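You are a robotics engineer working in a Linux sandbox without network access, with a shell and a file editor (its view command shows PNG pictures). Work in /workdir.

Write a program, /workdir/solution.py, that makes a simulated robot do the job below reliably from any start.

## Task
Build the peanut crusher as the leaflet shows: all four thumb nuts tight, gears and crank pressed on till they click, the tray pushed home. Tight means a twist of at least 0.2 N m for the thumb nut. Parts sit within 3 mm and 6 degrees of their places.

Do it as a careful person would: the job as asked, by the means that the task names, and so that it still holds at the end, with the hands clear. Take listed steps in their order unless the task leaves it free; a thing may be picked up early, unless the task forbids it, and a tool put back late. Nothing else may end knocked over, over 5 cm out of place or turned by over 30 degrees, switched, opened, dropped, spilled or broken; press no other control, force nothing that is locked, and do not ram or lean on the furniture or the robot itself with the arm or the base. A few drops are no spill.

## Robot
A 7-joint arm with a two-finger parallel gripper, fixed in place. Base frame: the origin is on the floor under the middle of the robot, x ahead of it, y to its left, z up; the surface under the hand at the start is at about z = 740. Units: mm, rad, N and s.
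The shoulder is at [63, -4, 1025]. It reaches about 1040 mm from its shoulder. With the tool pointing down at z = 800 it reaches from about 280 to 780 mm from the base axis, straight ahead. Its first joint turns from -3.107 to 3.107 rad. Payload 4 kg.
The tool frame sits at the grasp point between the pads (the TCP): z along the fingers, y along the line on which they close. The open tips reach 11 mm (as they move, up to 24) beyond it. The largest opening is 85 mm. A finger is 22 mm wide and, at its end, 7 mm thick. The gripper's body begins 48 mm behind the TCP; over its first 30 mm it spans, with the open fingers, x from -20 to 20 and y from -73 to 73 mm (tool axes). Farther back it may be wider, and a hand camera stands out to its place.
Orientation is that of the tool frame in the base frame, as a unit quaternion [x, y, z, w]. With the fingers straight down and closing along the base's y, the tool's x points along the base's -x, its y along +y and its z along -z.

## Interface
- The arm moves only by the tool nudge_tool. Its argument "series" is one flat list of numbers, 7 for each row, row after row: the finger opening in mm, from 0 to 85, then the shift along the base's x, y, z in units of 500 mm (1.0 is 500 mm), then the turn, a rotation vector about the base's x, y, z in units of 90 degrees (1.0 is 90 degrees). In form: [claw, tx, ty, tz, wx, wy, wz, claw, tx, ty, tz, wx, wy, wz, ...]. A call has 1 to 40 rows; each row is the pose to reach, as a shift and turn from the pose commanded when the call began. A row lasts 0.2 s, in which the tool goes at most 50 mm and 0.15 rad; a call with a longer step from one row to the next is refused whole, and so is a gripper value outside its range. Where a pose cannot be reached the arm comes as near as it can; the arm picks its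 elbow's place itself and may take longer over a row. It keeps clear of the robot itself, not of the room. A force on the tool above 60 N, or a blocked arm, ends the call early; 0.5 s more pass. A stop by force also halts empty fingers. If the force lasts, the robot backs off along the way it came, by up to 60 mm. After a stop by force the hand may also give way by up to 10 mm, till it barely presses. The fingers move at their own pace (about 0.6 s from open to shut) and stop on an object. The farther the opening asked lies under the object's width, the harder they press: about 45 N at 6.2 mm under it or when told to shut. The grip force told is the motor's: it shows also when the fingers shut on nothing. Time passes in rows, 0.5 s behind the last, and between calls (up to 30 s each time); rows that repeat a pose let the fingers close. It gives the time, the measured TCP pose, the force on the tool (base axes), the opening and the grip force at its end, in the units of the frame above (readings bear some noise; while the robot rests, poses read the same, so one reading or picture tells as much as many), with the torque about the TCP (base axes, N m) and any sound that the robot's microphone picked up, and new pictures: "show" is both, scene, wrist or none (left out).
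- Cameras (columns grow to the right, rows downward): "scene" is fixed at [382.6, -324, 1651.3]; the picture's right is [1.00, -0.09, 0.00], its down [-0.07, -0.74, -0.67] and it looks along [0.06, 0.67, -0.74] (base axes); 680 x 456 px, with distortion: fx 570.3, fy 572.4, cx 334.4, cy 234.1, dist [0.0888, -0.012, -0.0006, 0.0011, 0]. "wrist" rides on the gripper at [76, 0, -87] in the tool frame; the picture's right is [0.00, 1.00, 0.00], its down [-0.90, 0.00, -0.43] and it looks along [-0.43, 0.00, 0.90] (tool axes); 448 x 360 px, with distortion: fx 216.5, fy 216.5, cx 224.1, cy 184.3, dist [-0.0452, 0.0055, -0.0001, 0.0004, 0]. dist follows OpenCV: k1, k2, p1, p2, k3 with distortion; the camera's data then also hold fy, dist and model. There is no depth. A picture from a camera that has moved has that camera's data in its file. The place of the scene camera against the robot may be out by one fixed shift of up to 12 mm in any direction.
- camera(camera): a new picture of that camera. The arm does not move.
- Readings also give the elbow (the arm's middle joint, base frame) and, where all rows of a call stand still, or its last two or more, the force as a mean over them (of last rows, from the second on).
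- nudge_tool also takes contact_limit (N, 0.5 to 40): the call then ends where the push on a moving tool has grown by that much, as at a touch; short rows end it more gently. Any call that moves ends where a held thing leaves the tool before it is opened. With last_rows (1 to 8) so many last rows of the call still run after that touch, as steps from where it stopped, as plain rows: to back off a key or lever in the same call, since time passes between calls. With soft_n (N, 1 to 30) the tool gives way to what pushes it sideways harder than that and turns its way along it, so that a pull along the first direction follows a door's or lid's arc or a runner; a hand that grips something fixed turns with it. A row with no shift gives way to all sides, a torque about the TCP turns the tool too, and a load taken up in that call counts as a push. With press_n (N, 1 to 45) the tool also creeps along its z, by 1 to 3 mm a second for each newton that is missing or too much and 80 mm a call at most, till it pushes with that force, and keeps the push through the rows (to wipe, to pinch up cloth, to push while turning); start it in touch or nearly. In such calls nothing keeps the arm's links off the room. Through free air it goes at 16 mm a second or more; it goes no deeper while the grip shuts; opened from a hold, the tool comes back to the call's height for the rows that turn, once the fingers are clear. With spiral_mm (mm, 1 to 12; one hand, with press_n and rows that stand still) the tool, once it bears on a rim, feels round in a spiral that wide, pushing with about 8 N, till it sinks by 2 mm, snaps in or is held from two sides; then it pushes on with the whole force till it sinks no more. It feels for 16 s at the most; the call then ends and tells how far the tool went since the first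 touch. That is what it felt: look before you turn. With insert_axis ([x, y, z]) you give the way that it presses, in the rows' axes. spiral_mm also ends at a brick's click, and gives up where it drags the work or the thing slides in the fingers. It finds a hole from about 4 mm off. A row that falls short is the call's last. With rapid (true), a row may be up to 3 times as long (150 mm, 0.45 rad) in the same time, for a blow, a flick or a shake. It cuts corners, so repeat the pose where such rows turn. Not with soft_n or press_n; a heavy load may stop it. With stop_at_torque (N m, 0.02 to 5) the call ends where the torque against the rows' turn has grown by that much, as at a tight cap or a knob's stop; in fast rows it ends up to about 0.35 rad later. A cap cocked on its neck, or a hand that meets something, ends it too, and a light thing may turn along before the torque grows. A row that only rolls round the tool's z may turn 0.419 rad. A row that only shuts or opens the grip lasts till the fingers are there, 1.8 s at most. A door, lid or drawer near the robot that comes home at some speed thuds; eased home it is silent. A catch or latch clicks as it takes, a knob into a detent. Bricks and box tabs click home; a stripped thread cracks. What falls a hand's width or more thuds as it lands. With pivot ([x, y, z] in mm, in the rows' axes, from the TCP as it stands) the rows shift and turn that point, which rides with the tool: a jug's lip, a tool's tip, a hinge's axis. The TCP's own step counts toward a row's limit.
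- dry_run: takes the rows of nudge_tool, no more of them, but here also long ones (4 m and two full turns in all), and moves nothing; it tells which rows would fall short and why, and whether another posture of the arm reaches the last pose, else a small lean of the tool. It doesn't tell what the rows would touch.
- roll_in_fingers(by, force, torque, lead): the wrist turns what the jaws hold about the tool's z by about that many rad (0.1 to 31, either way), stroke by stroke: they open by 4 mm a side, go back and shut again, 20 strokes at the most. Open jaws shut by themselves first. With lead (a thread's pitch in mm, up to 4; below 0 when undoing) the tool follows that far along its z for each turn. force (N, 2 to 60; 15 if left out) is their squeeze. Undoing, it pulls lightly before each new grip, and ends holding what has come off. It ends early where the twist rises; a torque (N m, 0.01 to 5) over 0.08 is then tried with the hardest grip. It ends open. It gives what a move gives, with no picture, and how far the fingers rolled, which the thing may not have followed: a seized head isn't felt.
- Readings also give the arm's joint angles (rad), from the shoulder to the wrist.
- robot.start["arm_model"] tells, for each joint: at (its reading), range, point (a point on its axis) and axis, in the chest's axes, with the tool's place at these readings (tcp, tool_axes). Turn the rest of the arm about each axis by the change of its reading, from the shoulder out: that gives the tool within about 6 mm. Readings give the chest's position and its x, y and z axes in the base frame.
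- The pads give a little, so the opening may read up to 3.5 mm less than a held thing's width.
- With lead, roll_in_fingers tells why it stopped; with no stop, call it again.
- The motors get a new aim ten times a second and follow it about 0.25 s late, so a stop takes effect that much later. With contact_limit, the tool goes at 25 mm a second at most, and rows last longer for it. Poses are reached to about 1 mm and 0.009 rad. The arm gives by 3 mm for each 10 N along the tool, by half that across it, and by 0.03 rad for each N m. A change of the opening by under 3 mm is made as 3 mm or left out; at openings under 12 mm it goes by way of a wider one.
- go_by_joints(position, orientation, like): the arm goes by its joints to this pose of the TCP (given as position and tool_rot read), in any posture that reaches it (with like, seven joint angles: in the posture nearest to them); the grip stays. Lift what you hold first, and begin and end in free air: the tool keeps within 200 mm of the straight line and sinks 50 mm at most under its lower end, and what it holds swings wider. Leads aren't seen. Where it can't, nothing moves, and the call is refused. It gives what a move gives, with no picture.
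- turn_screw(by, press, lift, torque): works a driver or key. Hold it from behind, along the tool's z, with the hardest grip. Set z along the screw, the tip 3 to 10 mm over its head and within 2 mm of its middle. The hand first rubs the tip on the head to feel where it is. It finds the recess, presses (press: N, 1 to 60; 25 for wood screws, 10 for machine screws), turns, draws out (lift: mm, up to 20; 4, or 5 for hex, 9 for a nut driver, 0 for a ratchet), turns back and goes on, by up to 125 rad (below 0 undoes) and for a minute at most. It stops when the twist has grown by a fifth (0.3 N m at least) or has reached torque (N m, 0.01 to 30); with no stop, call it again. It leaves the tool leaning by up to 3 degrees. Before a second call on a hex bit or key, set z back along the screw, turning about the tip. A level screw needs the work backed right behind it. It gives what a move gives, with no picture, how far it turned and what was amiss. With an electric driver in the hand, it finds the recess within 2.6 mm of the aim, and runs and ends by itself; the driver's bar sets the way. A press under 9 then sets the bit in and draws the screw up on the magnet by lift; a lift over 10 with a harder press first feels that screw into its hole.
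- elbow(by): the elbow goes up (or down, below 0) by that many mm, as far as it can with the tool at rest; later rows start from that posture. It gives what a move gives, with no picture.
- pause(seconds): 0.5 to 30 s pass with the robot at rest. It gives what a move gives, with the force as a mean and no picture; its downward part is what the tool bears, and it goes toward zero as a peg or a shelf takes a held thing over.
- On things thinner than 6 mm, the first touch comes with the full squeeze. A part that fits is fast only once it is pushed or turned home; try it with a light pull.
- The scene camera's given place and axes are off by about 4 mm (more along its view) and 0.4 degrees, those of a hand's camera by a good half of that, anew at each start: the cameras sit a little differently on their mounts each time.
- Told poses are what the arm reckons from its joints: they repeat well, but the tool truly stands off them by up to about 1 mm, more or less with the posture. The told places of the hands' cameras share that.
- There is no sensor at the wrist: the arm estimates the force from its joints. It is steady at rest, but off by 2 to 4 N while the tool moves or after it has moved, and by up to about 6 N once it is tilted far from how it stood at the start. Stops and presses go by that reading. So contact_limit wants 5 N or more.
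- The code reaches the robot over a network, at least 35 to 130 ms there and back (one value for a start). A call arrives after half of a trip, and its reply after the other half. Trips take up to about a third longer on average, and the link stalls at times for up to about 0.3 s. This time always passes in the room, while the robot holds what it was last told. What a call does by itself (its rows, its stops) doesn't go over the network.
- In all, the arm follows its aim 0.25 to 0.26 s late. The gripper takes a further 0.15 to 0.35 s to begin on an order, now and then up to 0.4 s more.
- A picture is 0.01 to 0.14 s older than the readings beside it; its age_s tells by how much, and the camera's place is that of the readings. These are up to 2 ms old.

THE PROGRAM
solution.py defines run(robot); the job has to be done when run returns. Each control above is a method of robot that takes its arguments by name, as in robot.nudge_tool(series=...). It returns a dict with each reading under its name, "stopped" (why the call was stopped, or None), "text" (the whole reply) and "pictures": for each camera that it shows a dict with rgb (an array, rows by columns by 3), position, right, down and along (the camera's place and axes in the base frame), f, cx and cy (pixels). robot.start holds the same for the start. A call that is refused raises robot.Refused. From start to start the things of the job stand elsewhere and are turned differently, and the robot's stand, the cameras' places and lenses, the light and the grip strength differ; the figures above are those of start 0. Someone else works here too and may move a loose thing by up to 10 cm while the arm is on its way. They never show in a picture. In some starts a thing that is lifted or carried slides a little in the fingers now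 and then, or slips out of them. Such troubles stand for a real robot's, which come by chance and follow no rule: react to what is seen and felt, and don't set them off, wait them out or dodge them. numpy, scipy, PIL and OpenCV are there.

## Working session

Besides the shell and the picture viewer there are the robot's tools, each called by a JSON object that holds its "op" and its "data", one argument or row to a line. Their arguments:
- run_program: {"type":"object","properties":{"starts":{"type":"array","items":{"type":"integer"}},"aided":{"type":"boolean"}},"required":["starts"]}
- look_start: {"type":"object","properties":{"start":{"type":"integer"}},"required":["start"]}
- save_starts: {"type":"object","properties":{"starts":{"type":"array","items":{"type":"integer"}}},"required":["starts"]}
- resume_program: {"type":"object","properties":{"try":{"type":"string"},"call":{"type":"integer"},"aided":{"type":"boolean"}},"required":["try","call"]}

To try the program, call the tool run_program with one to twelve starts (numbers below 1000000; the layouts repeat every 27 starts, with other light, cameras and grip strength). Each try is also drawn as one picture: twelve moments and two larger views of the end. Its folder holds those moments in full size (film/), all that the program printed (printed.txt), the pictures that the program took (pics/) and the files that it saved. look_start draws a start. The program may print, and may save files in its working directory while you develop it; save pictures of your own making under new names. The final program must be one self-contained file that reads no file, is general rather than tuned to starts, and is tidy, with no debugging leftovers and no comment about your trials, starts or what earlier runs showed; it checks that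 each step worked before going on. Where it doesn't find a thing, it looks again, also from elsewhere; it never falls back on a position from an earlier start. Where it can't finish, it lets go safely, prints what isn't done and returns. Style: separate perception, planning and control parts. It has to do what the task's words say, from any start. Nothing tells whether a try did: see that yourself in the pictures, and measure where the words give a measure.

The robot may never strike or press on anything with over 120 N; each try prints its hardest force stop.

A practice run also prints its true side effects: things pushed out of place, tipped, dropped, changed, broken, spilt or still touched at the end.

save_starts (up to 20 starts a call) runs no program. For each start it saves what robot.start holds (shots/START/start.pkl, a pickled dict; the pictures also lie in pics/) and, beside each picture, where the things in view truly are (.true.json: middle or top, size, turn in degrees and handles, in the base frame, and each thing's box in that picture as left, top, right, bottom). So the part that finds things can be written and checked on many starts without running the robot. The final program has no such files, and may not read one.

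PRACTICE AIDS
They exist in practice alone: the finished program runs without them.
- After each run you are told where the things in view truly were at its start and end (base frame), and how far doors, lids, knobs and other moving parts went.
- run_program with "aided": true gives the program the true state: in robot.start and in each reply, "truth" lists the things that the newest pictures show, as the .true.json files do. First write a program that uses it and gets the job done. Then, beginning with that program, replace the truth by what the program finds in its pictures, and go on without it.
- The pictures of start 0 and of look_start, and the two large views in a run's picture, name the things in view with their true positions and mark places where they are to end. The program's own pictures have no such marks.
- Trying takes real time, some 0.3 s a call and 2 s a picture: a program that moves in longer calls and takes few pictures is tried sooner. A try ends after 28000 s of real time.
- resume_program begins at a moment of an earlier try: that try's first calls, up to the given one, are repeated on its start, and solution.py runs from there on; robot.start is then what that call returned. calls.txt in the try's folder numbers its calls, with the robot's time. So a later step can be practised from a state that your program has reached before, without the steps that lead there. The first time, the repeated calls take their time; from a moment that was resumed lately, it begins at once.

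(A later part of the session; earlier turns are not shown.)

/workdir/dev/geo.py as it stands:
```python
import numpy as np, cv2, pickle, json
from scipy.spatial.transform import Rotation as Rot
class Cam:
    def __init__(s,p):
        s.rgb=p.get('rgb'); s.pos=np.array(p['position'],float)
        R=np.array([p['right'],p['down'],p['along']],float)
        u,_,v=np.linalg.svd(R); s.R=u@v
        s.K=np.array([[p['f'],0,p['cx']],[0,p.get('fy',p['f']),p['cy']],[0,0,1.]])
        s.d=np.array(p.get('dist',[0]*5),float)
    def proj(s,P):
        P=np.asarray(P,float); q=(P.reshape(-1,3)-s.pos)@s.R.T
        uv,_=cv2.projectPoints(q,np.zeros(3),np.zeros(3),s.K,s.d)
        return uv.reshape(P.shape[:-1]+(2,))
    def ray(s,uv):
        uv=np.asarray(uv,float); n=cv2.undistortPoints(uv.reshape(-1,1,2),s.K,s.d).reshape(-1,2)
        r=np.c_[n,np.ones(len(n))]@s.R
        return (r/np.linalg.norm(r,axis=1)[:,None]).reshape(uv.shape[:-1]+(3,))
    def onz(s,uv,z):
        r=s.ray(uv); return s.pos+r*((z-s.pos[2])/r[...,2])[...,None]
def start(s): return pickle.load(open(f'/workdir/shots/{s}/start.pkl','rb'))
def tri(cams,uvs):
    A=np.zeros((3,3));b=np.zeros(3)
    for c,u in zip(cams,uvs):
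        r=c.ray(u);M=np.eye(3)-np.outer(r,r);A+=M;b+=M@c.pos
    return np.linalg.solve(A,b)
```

View /workdir/runs/004_start0/film.png

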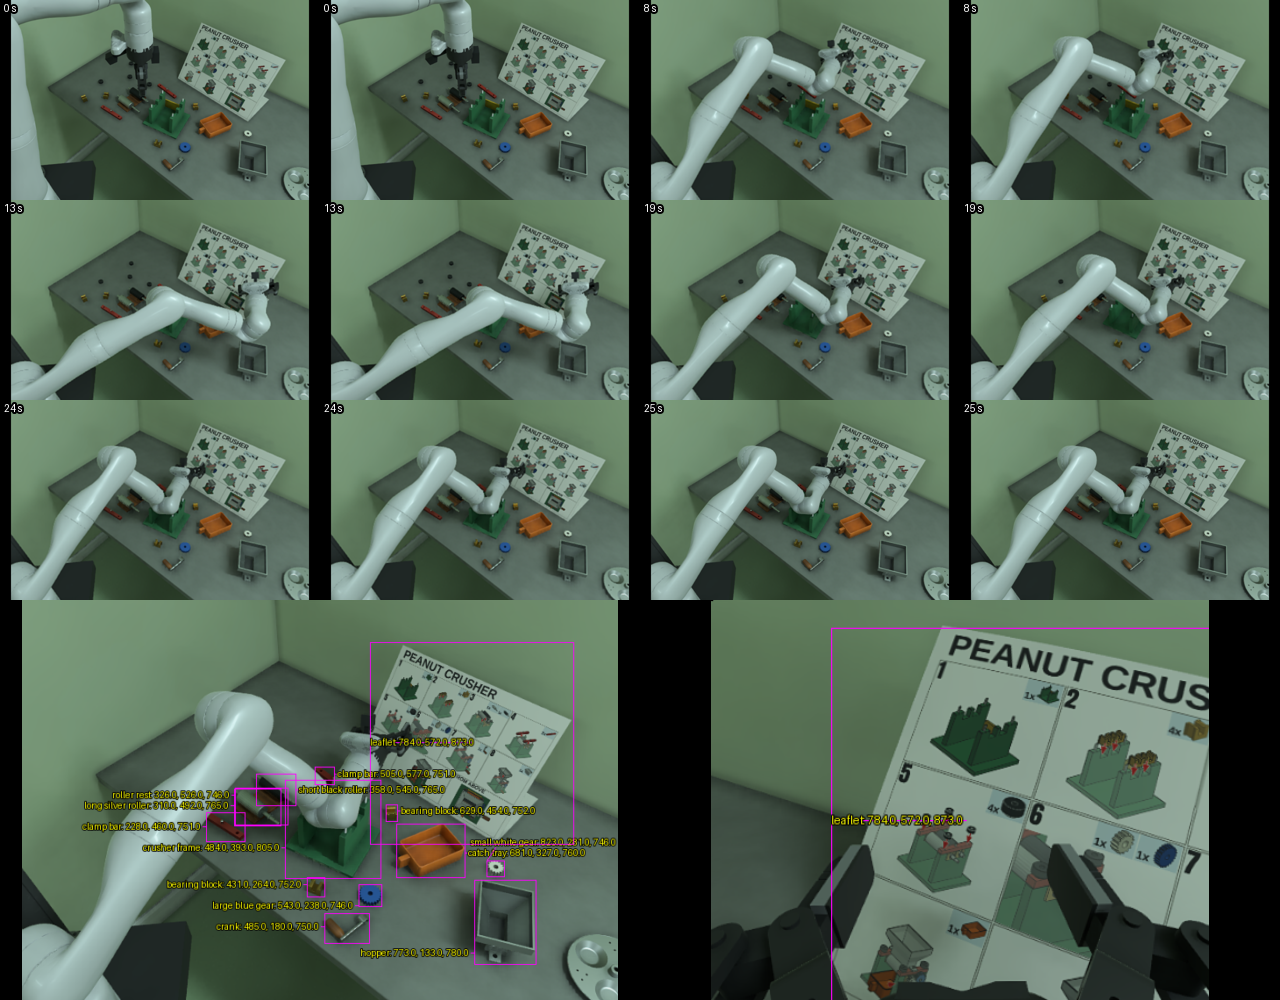

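```bash
cd /workdir; cat > dev/mont.py <<'E'
import sys,pickle
from PIL import Image, ImageDraw
def mont(files,out,cols=2,scale=2.0):
    ims=[]
    for f in files:
        im=Image.fromarray(pickle.load(open(f,'rb'))[0]['rgb']) if f.endswith('.pkl') else Image.open(f).convert('RGB')
        im=im.resize((int(im.width*scale),int(im.height*scale)),Image.BICUBIC); ImageDraw.Draw(im).text((3,3),f.split('/')[-1],fill='yellow'); ims.append(im)
    w=max(i.width for i in ims);h=max(i.height for i in ims)
    M=Image.new('RGB',(w*cols,h*((len(ims)+cols-1)//cols)))
    for k,i in enumerate(ims): M.paste(i,(w*(k%cols),h*(k//cols)))
    M.save(out)
if __name__=='__main__': mont(sys.argv[4:],sys.argv[1],int(sys.argv[2]),float(sys.argv[3]))
E
cd runs/004_start0; python3 ../../dev/mont.py /tmp/a.png 2 2 leaf{0,1,2,3}.pkl;python3 ../../dev/mont.py /tmp/b.png 2 2 leaf{4,5,6,7}.pkl
```

```text
(no output)
```

View /tmp/a.png

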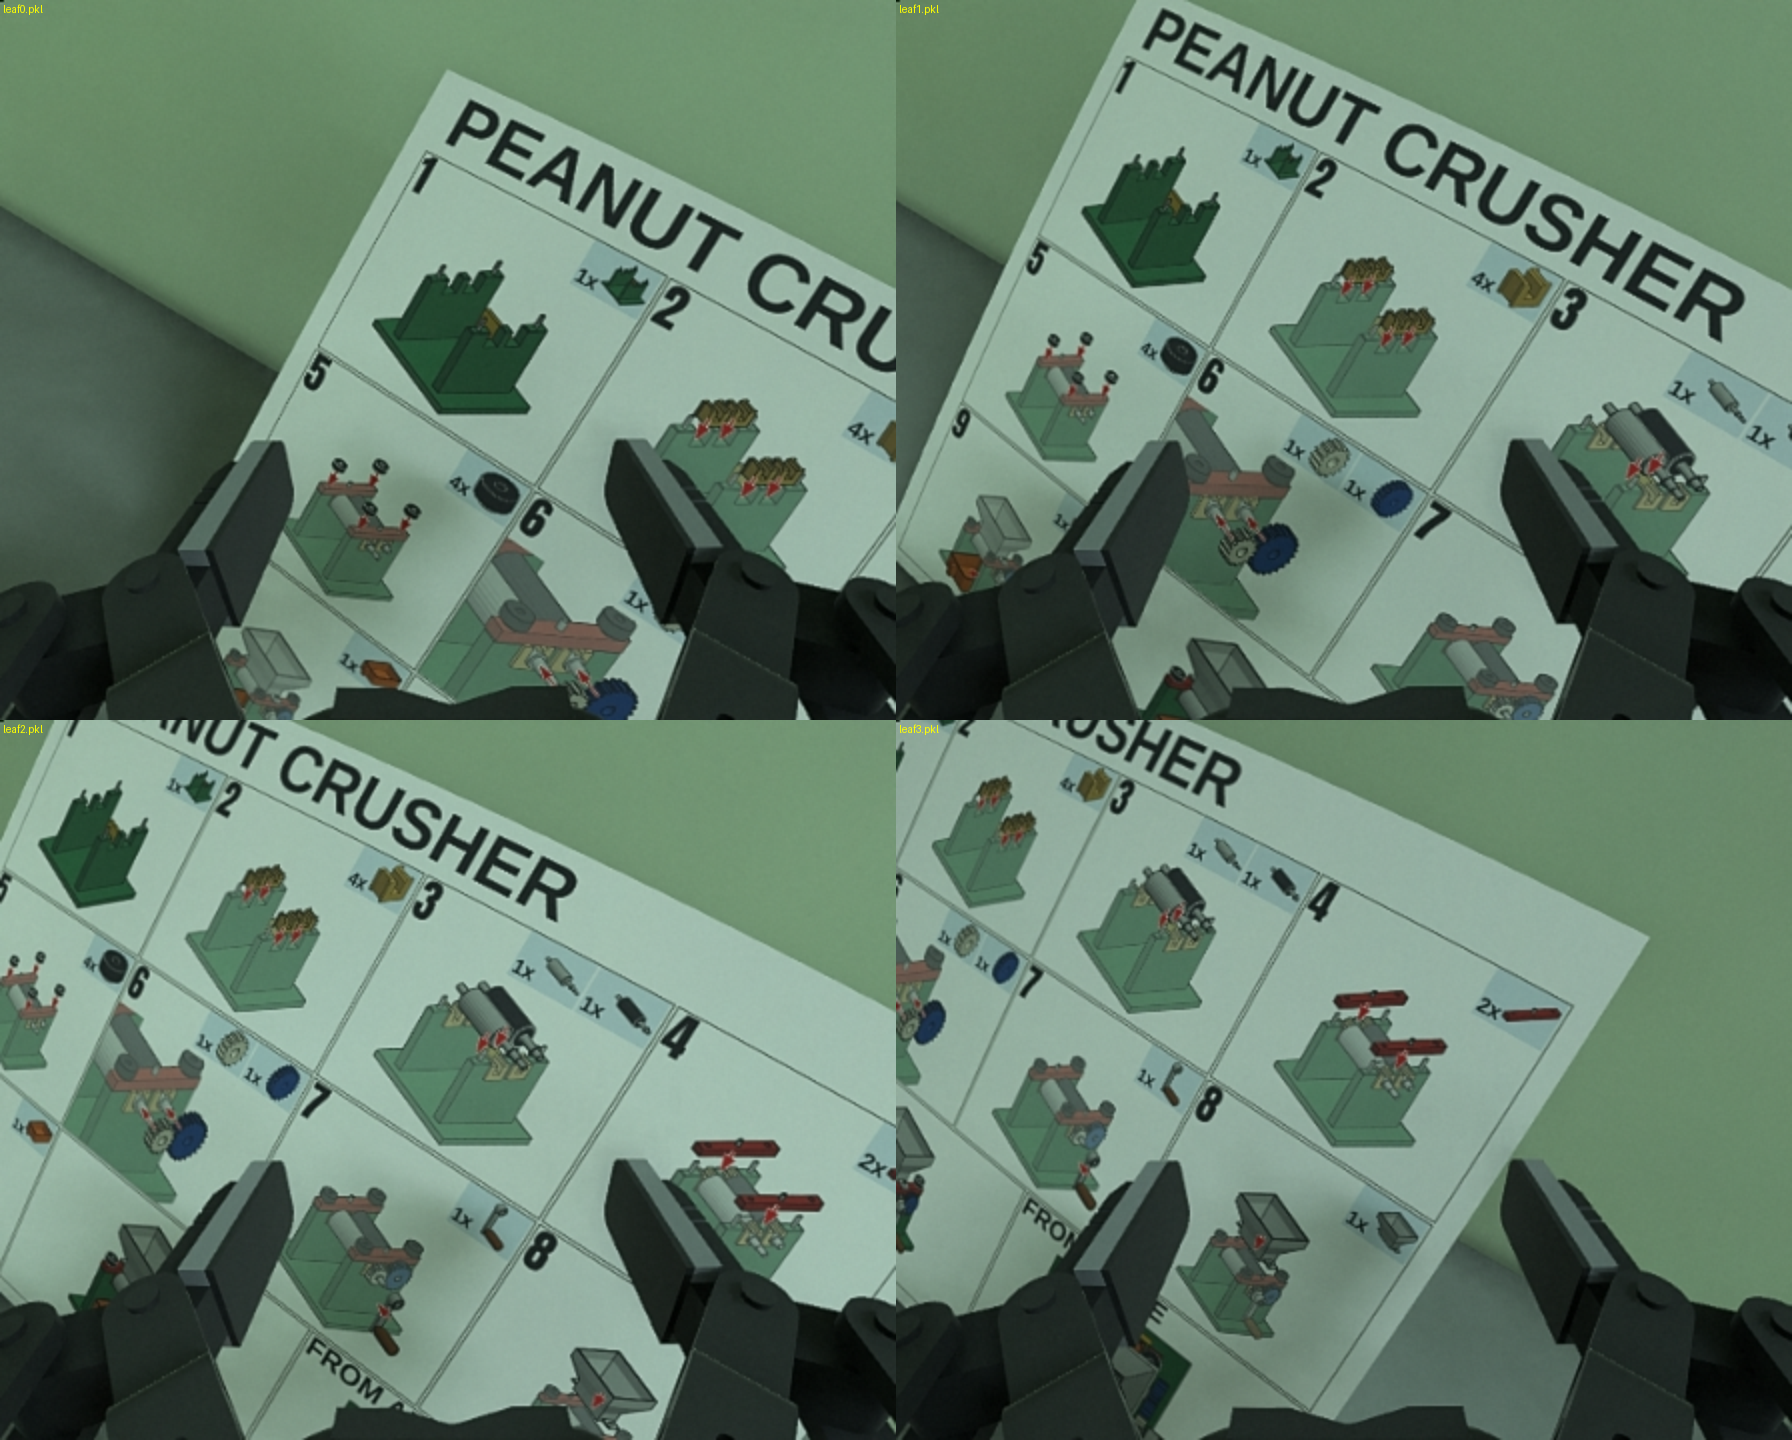

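View /tmp/b.png

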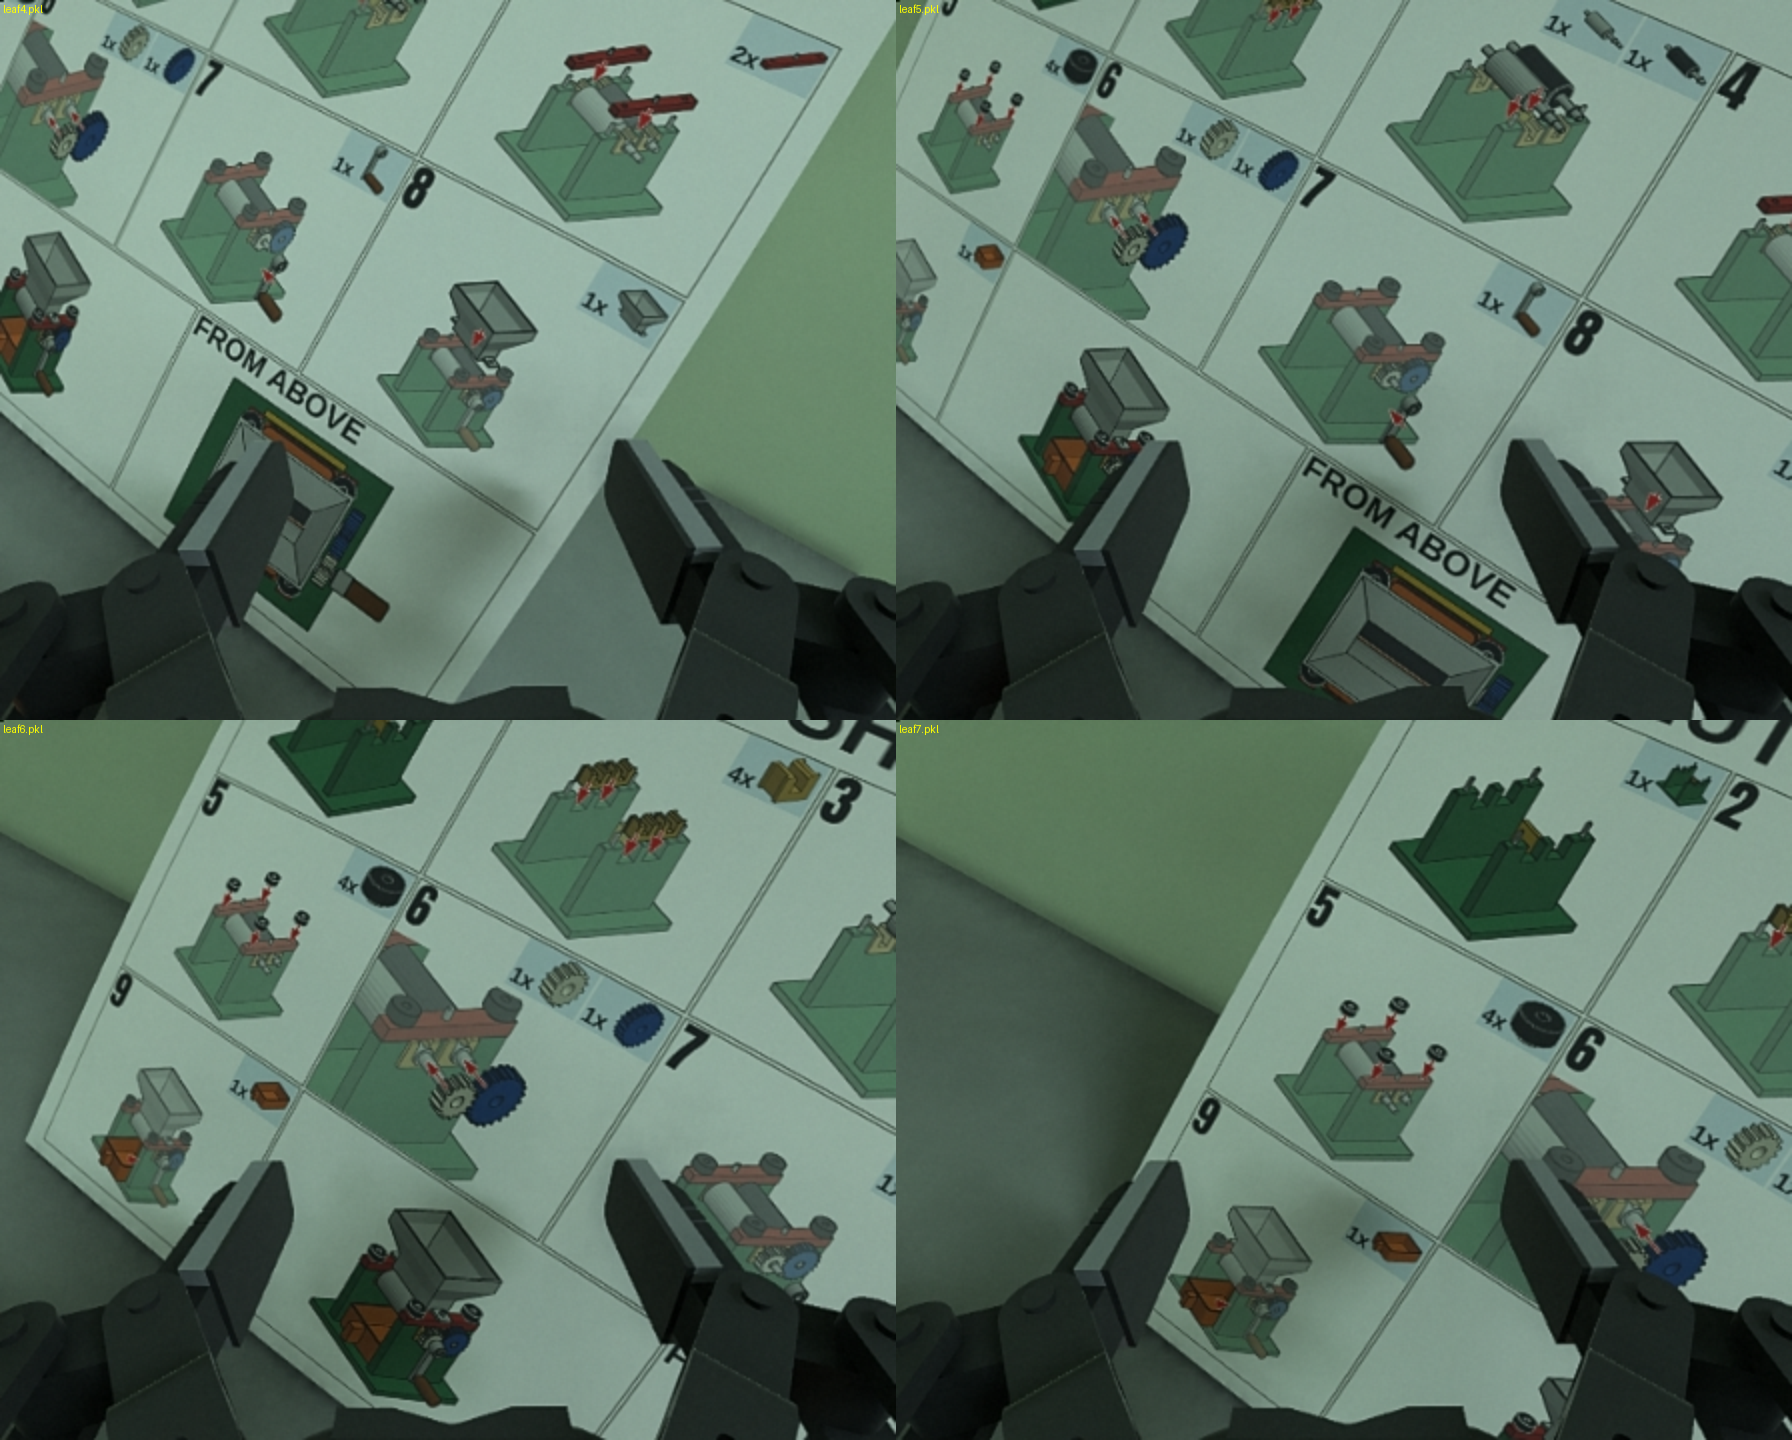

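```bash
cd /workdir; cat > dev/base.py <<'E'
import numpy as np, pickle, os, sys, time
from scipy.spatial.transform import Rotation as Rot
CAM_P=np.array([76,0,-87.]); 
CAM_R=np.array([[0,1,0],[-0.9027,0,-0.4304],[-0.4304,0,0.9027]])
def unit(v): v=np.asarray(v,float); return v/np.linalg.norm(v)
def wrap(a): return (a+np.pi)%(2*np.pi)-np.pi
def Rz(a): return Rot.from_rotvec([0,0,a]).as_matrix()
def Ry(a): return Rot.from_rotvec([0,a,0]).as_matrix()
def Rx(a): return Rot.from_rotvec([a,0,0]).as_matrix()
def down(h,tilt=0):
    """tool x (camera side) along heading h; tilt>0 lowers the camera"""
    return Rz(h)@np.diag([1,-1,-1.])@Ry(-tilt)
class Arm:
    def __init__(s,robot):
        s.r=robot; s.take(robot.start); s.sync(); s.w=85; s.n=0
    def take(s,x):
        s.last=x; s.p=np.array(x['position'],float); s.R=Rot.from_quat(x['tool_rot']).as_matrix(); s.q=np.array(x['joint angles']); return x
    def sync(s): s.cp=s.p.copy(); s.cR=s.R.copy()
    def rows(s,poses,**k):
        rows=[[w,*((p-s.cp)/500),*(Rot.from_matrix(R@s.cR.T).as_rotvec()/(np.pi/2))] for p,R,w in poses]
        x=s.take(s.r.nudge_tool(series=[float(v) for r in rows for v in r],**k))
        p,R,w=poses[-1]; s.cp,s.cR=p,R
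        e=np.linalg.norm(s.p-p); er=Rot.from_matrix(s.R@R.T).as_rotvec()
        print('go',np.round(p,1),'err',np.round(s.p-p,1),'rot',np.round(er,3),x['stopped'],'F',x['force'],'w',x['gripper_width'],x['grasp_force'],'t',x['time'],'q',s.q)
        if x['stopped'] or e>8 or np.linalg.norm(er)>0.05: print('   TEXT',x['text'].replace('\n',' | ')); s.sync()
        return x
    def go(s,p,R=None,w=None,step=45,astep=0.14,hold=0,**k):
        R=s.cR if R is None else R; p=np.asarray(p,float)
        if w is not None: s.w=w
        d=p-s.cp; rv=Rot.from_matrix(R@s.cR.T).as_rotvec()
        n=int(max(1,np.ceil(np.linalg.norm(d)/step),np.ceil(np.linalg.norm(rv)/astep)))
        return s.rows([(s.cp+d*min(i+1,n)/n,Rot.from_rotvec(rv*min(i+1,n)/n).as_matrix()@s.cR,s.w) for i in range(n+hold)],**k)
    def heading(s): y=s.cR[:,1]; return np.arctan2(y[0],-y[1])
    def turn_to(s,p,h,tilt=0):
        h0=s.heading(); az0=np.arctan2(s.cp[1],s.cp[0]-60); az1=np.arctan2(p[1],p[0]-60)
        h0=az0+s.q[6]+wrap(h0-az0-s.q[6]); h1=az1+wrap(h-az1)
        n=int(np.ceil(abs(h1-h0)/2.6+1e-9)); p0=s.cp.copy()
        for i in range(1,n+1): x=s.go(p0+(np.asarray(p)-p0)*i/n,down(h0+(h1-h0)*i/n,tilt*(i==n)))
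        return x
    def snap(s,name,cam='wrist'):
        x=s.r.camera(camera=cam); pickle.dump((x['pictures'][cam],s.last['position'],s.last['tool_rot'],x.get('truth')),open(f'{name}.pkl','wb')); return x
E
cat > dev/e2.py <<'E'
def run(robot):
    a=Arm(robot)
    parts={'frame':([484,393,850],905),'block':([431,264,752],790),'blue':([543,238,746],790),'crank':([485,180,750],790),'hopper':([773,133,780],855),'tray':([681,327,760],830),
      'rollers':([334,518,765],820),'bar':([228,460,751],815),'block2':([93,558,752],790),'nut':([166,676,747],780)}
    for name,(c,z) in parts.items():
        c=np.array(c,float); az=np.arctan2(c[1],c[0]-60)
        hs=[-2.4,-0.8,0.8,2.4] if name!='frame' else [-2.8,-2,-1.2,-0.4,0.4,1.2,2,2.8]
        if a.q[6]>0: hs=hs[::-1]
        a.go([a.cp[0],a.cp[1],940])
        a.turn_to(np.array([c[0],c[1],940]),az+hs[0])
        for k,h in enumerate(hs):
            a.turn_to(np.array([c[0],c[1],z]),az+h); a.go(a.cp,hold=1); a.snap(f'{name}{k}')
        h=az+hs[-1]
        if name in('block','blue','crank','tray','bar'): z+=25
        a.turn_to(np.array([c[0],c[1],z]),az+0.0)
        a.turn_to(np.array([c[0]-76*np.cos(az),c[1]-76*np.sin(az),z]),az); a.go(a.cp,hold=1); a.snap(f'{name}top')
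    a.go([a.cp[0],a.cp[1],940])
    print(a.last['text'])
E
cat dev/base.py dev/e2.py > solution.py
```

```text
(no output)
```

{"op": "run_program", "data": {
  "starts": [0],
  "aided": true
}}

```text
start 0: the program ran to its end; ended at 294 s after 197 calls; force stops 0; side effects: none; picture: runs/005_start0/film.png
truly, at the start (base frame, mm): crusher frame middle [484.0, 393.0, 805.0], turned -35.0 degrees; bearing block middle [629.0, 454.0, 752.0], turned 178.0 degrees; bearing block middle [431.0, 264.0, 752.0], turned -120.0 degrees; bearing block middle [199.0, 567.0, 752.0], turned 168.0 degrees; bearing block middle [93.0, 558.0, 752.0], turned -154.0 degrees; long silver roller middle [310.0, 492.0, 765.0], turned -139.0 degrees; short black roller middle [358.0, 545.0, 765.0], turned -139.0 degrees; clamp bar middle [228.0, 460.0, 751.0], turned -132.0 degrees; clamp bar middle [505.0, 577.0, 751.0], turned -142.0 degrees; hopper middle [773.0, 133.0, 780.0], turned -111.0 degrees; catch tray middle [681.0, 327.0, 760.0], turned -69.0 degrees; thumb nut middle [329.0, 812.0, 747.0], turned 119.0 degrees; thumb nut middle [166.0, 676.0, 747.0], turned 153.0 degrees; thumb nut middle [419.0, 632.0, 747.0], turned -52.0 degrees; thumb nut middle [319.0, 701.0, 747.0], turned 24.0 degrees; small white gear middle [823.0, 281.0, 746.0], turned -140.0 degrees
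truly, at the end (base frame, mm): crusher frame middle [484.0, 393.0, 805.0], turned -35.0 degrees; bearing block middle [629.0, 454.0, 752.0], turned 178.0 degrees; bearing block middle [431.0, 264.0, 752.0], turned -120.0 degrees; bearing block middle [199.0, 567.0, 752.0], turned 168.0 degrees; bearing block middle [93.0, 558.0, 752.0], turned -154.0 degrees; long silver roller middle [310.0, 492.0, 765.0], turned -139.0 degrees; short black roller middle [358.0, 545.0, 765.0], turned -139.0 degrees; clamp bar middle [228.0, 460.0, 751.0], turned -132.0 degrees; clamp bar middle [505.0, 577.0, 751.0], turned -142.0 degrees; hopper middle [773.0, 133.0, 780.0], turned -111.0 degrees; catch tray middle [681.0, 327.0, 760.0], turned -69.0 degrees; thumb nut middle [329.0, 812.0, 747.0], turned 119.0 degrees; thumb nut middle [166.0, 676.0, 747.0], turned 153.0 degrees; thumb nut middle [419.0, 632.0, 747.0], turned -52.0 degrees; thumb nut middle [319.0, 701.0, 747.0], turned 24.0 degrees; small white gear middle [823.0, 281.0, 746.0], turned -140.0 degrees
] None F [-0.3, -1.6, 0.5] w 85.2 0.1 t 269.9 q [ 1.361  1.103 -0.309  0.384  0.276  1.674  2.342]
go [166. 676. 780.] err [-0.1 -0.1  0.3] rot [-0.004 -0.001  0.001] None F [-0.9, -1.1, 0.2] w 85.2 0.1 t 271.5 q [ 1.323  1.19  -0.307  0.717  0.3    1.267  2.283]
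go [166. 676. 780.] err [-0.1  0.2  0.7] rot [-0.002 -0.001  0.001] None F [-0.6, -1.2, 0.6] w 85.2 0.1 t 272.5 q [ 1.323  1.19  -0.307  0.717  0.298  1.267  2.283]
go [166. 676. 780.] err [-0.3  0.7  0.5] rot [-0.003  0.004 -0.   ] None F [-1.7, -1.9, 0.1] w 85.2 0.0 t 275.7 q [ 1.41   1.171 -0.007  0.717  0.002  1.257  0.803]
go [166. 676. 780.] err [0.  0.6 0.5] rot [-0.003  0.004  0.004] None F [-1.7, -2.2, -0.2] w 85.2 0.2 t 276.7 q [ 1.408  1.171 -0.007  0.719  0.003  1.255  0.805]
go [166. 676. 780.] err [0.  0.5 0.5] rot [ 0.003 -0.001  0.002] None F [-1.2, -1.0, 0.8] w 85.2 0.0 t 280.1 q [ 1.494  1.166  0.26   0.742 -0.251  1.253 -0.691]
go [166. 676. 780.] err [0.  0.5 0.5] rot [ 0.003 -0.001  0.005] None F [-1.4, -1.2, 0.8] w 85.2 0.1 t 281.1 q [ 1.494  1.166  0.26   0.742 -0.251  1.253 -0.689]
go [166. 676. 780.] err [-0.4  0.3  0. ] rot [-0.001 -0.002  0.004] None F [-0.7, -0.8, 0.4] w 85.2 0.1 t 284.4 q [ 1.581  1.192  0.548  0.747 -0.524  1.299 -2.187]
go [166. 676. 780.] err [-0.3  0.2  0. ] rot [-0.001 -0.002  0.002] None F [-0.7, -1.0, 0.6] w 85.2 0.0 t 285.4 q [ 1.581  1.192  0.548  0.747 -0.524  1.299 -2.187]
go [166. 676. 780.] err [-0.2  0.7  0.4] rot [-0.     0.     0.003] None F [-1.1, -1.7, -1.0] w 85.2 0.0 t 289.8 q [ 1.452  1.164  0.126  0.733 -0.122  1.248  0.056]
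go [154.2 600.9 780. ] err [-0.2  0.4  0.5] rot [ 0.006 -0.     0.003] None F [0.1, -0.5, 0.1] w 85.2 0.0 t 290.9 q [ 1.478  0.963  0.134  1.201 -0.134  0.981  0.091]
go [154.2 600.9 780. ] err [0.2 0.3 0.2] rot [-0.     0.     0.003] None F [-1.3, -0.3, -0.3] w 85.2 0.1 t 291.9 q [ 1.478  0.967  0.136  1.194 -0.134  0.99   0.089]
go [154.2 600.9 940. ] err [0.3 0.2 0.5] rot [ 0.003 -0.    -0.   ] None F [-0.9, -1.9, 0.2] w 85.2 0.1 t 293.5 q [ 1.47   0.796  0.131  0.998 -0.096  1.351  0.059]
time: 293.5
position: [154.5, 601.1, 940.5]
tool_rot: [0.76, 0.65, 0.001, -0.001]
force: [-0.9, -1.9, 0.2]
moment: [0.21, -0.12, -0.12]
gripper_width: 85.2
grasp_force: 0.1
joint angles: [1.47, 0.796, 0.131, 0.998, -0.096, 1.351, 0.059]
elbow: [96.1, 299.0, 1319.0]
joints allow a turn about the tool's z of: [3.491, -3.316]
chest position: [-0.0, 0.0, 1024.7]
chest axes: [[1.0, 0.0, 0.0], [0.0, 1.0, 0.0], [0.0, 0.0, 1.0]]
```

```bash
cd /workdir/runs/005_start0; grep -c TEXT printed.txt; grep TEXT printed.txt | cut -c1-600; python3 ../../dev/mont.py /tmp/a.png 3 1.5 frame{0,1,2,3,4,5,6,7,top}.pkl
```

```text
1
   TEXT time: 121.3 | position: [749.3, 133.5, 939.4] | tool_rot: [0.34, 0.94, 0.002, 0.003] | force: [-1.6, -1.9, 0.1] | moment: [0.29, -0.39, 0.17] | gripper_width: 85.2 | grasp_force: 0.0 | joint angles: [0.206, 1.236, 0.742, 0.042, -0.733, 1.869, 2.271] | elbow: [452.0, 75.0, 1158.9] | out of reach, approached as far as the arm can: row 16 (row 16: joint 4 at its end (1 is at the shoulder); short by 24.0 mm and 0.14 rad) | joints allow a turn about the tool's z of: [5.236, -0.698] | chest position: [-0.0, 0.0, 1024.7] | chest axes: [[1.0, 0.0, 0.0], [0.0, 1.0, 0.0], [0.0, 0.0, 1.0]]
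```

View /tmp/a.png

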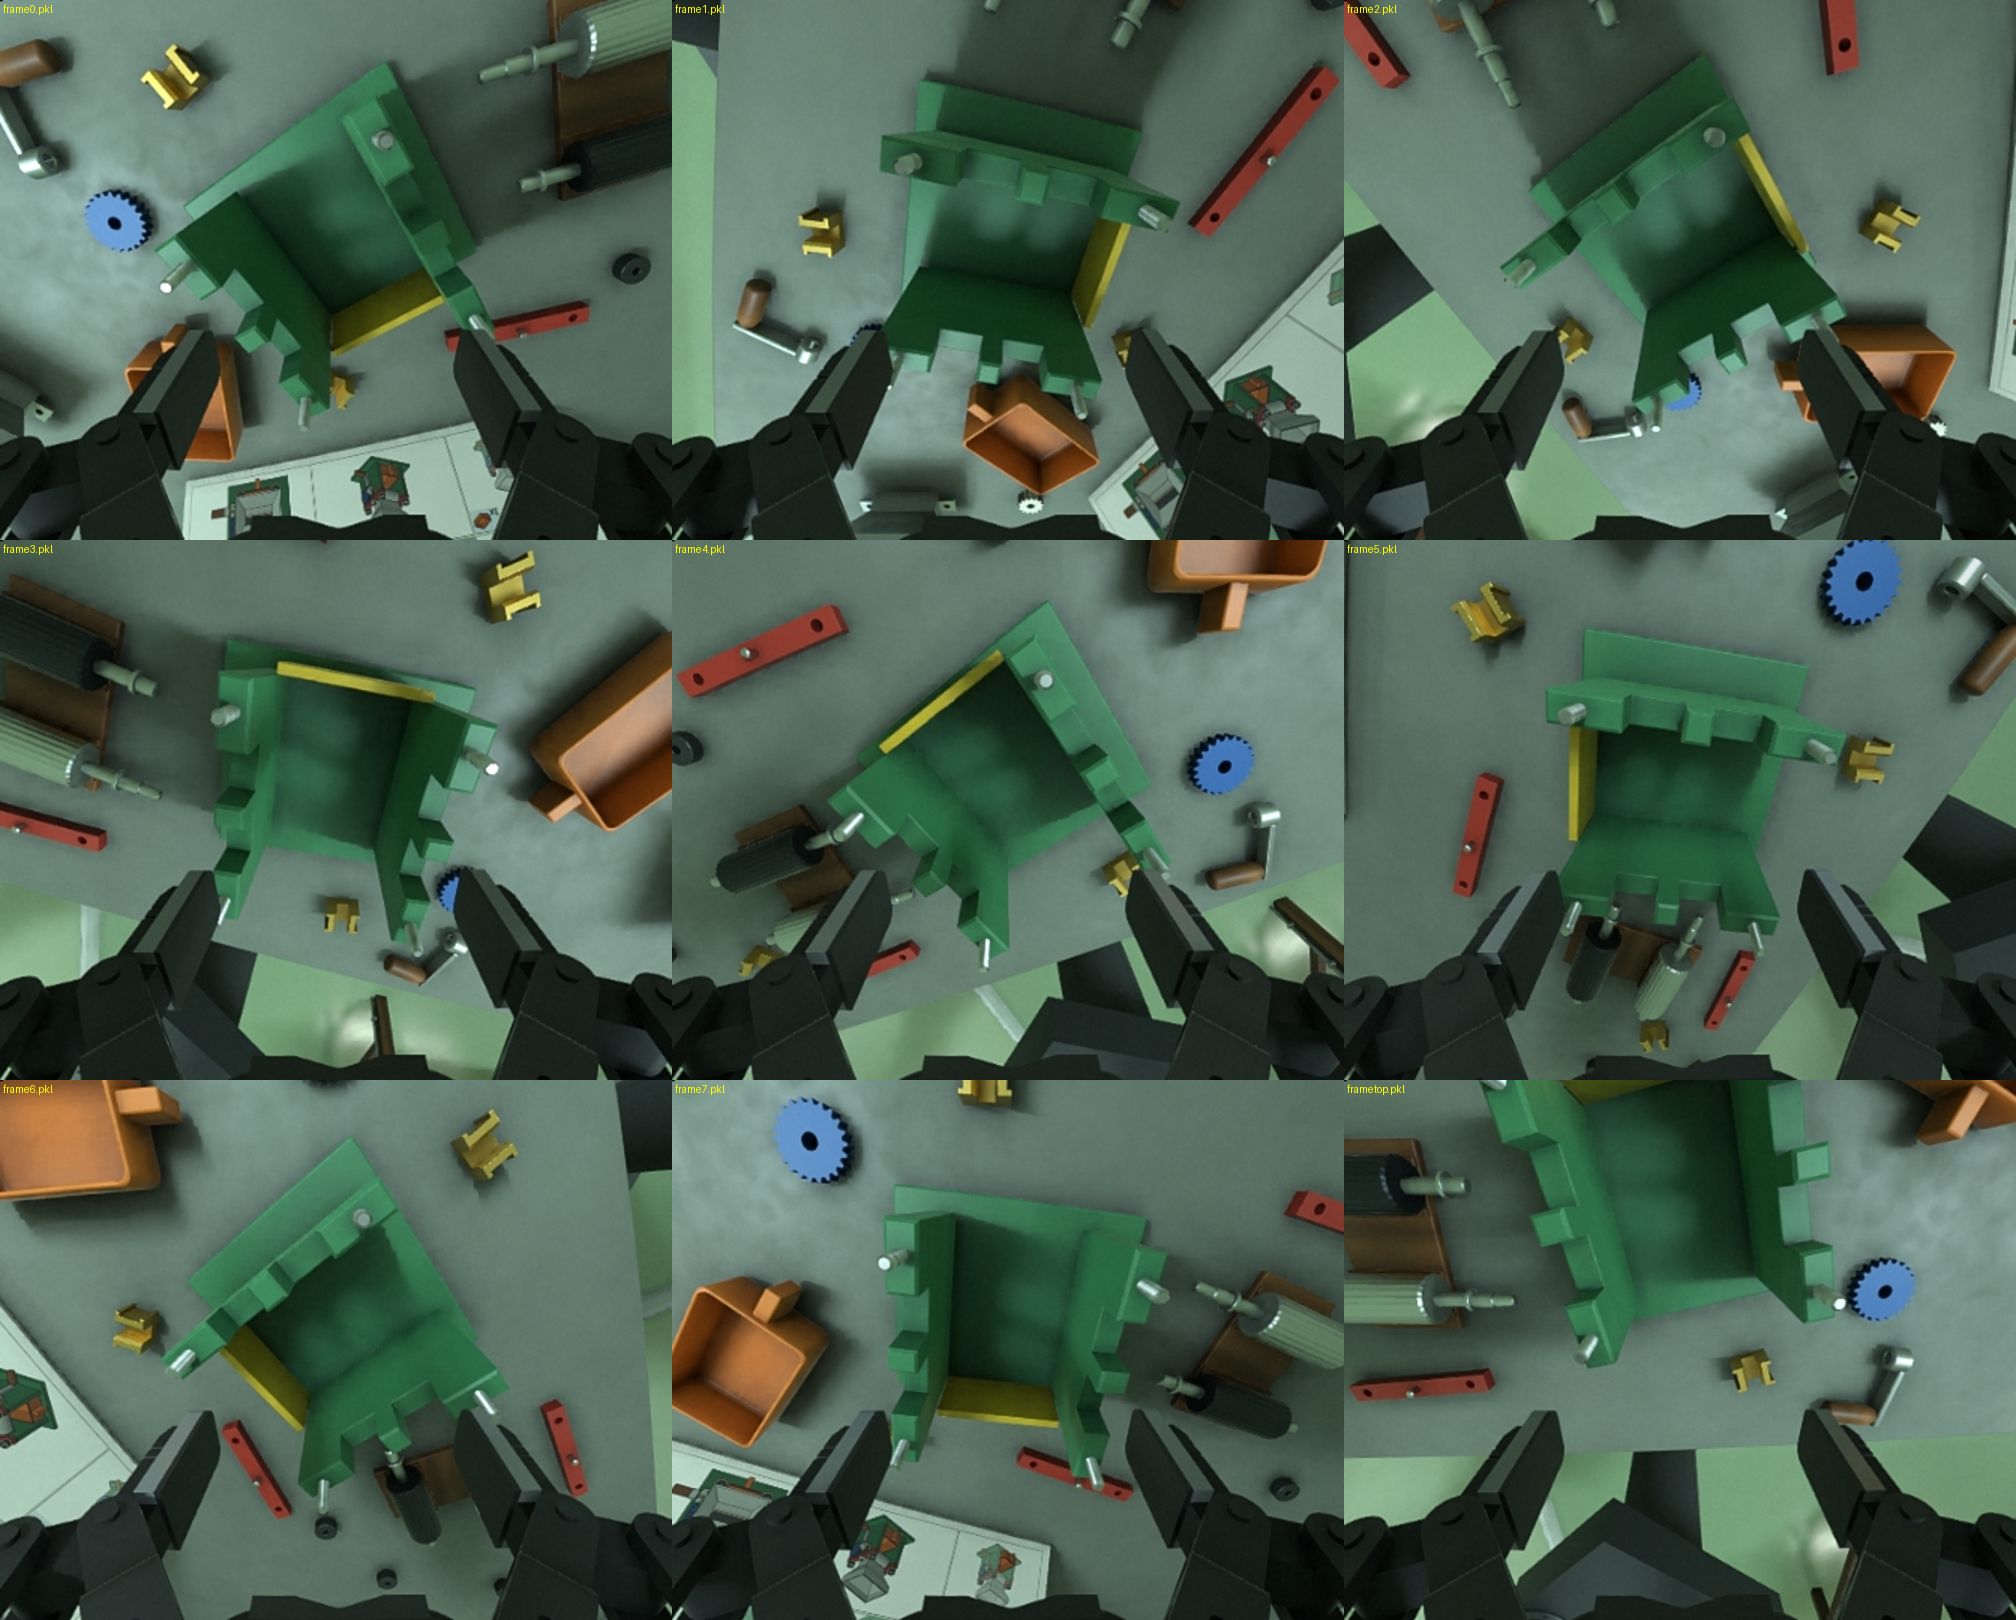

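```bash
cd /workdir; cat > dev/crop.py <<'E'
import sys,pickle; sys.path.insert(0,'/workdir/dev')
from geo import *
from PIL import Image, ImageDraw
def load(f): return Cam(pickle.load(open(f,'rb'))[0])
def virt(c,P,half,size=400,up=None):
    """virtual pinhole view centred on P, half = half width in mm"""
    P=np.array(P,float); a=P-c.pos; D=np.linalg.norm(a); a/=D
    r=np.cross(c.R[1],a) if up is None else np.cross(-np.array(up,float),a); r/=np.linalg.norm(r); d=np.cross(a,r)
    g=(np.arange(size)-size/2+.5)/size*2*half
    pts=P+g[None,:,None]*r+g[:,None,None]*d
    uv=c.proj(pts).astype(np.float32)
    return cv2.remap(c.rgb,uv[...,0],uv[...,1],cv2.INTER_CUBIC)
def grid(ims,cols,out):
    h,w=ims[0].shape[:2]
    M=np.zeros((h*((len(ims)+cols-1)//cols),w*cols,3),np.uint8)
    for k,i in enumerate(ims): M[h*(k//cols):h*(k//cols)+i.shape[0],w*(k%cols):w*(k%cols)+i.shape[1]]=i
    Image.fromarray(M).save(out)
E
cd dev; python3 -c "
from crop import *
R='../runs/005_start0/'
ims=[]
for n,P,h in (('block',[431,264,752],28),('block2',[93,558,752],28),('nut',[166,676,747],22),('blue',[543,238,746],30)):
    ims+=[virt(load(f'{R}{n}{k}.pkl'),P,h) for k in (0,1,2,3,'top')]
grid(ims,5,'/tmp/a.png')
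ims=[]
for n,P,h in (('crank',[485,180,750],55),('rollers',[334,518,765],95),('hopper',[773,133,780],95),('tray',[681,327,760],85)):
    ims+=[virt(load(f'{R}{n}{k}.pkl'),P,h) for k in (0,1,2,3,'top')]
grid(ims,5,'/tmp/b.png')
"
```

```text
(no output)
```

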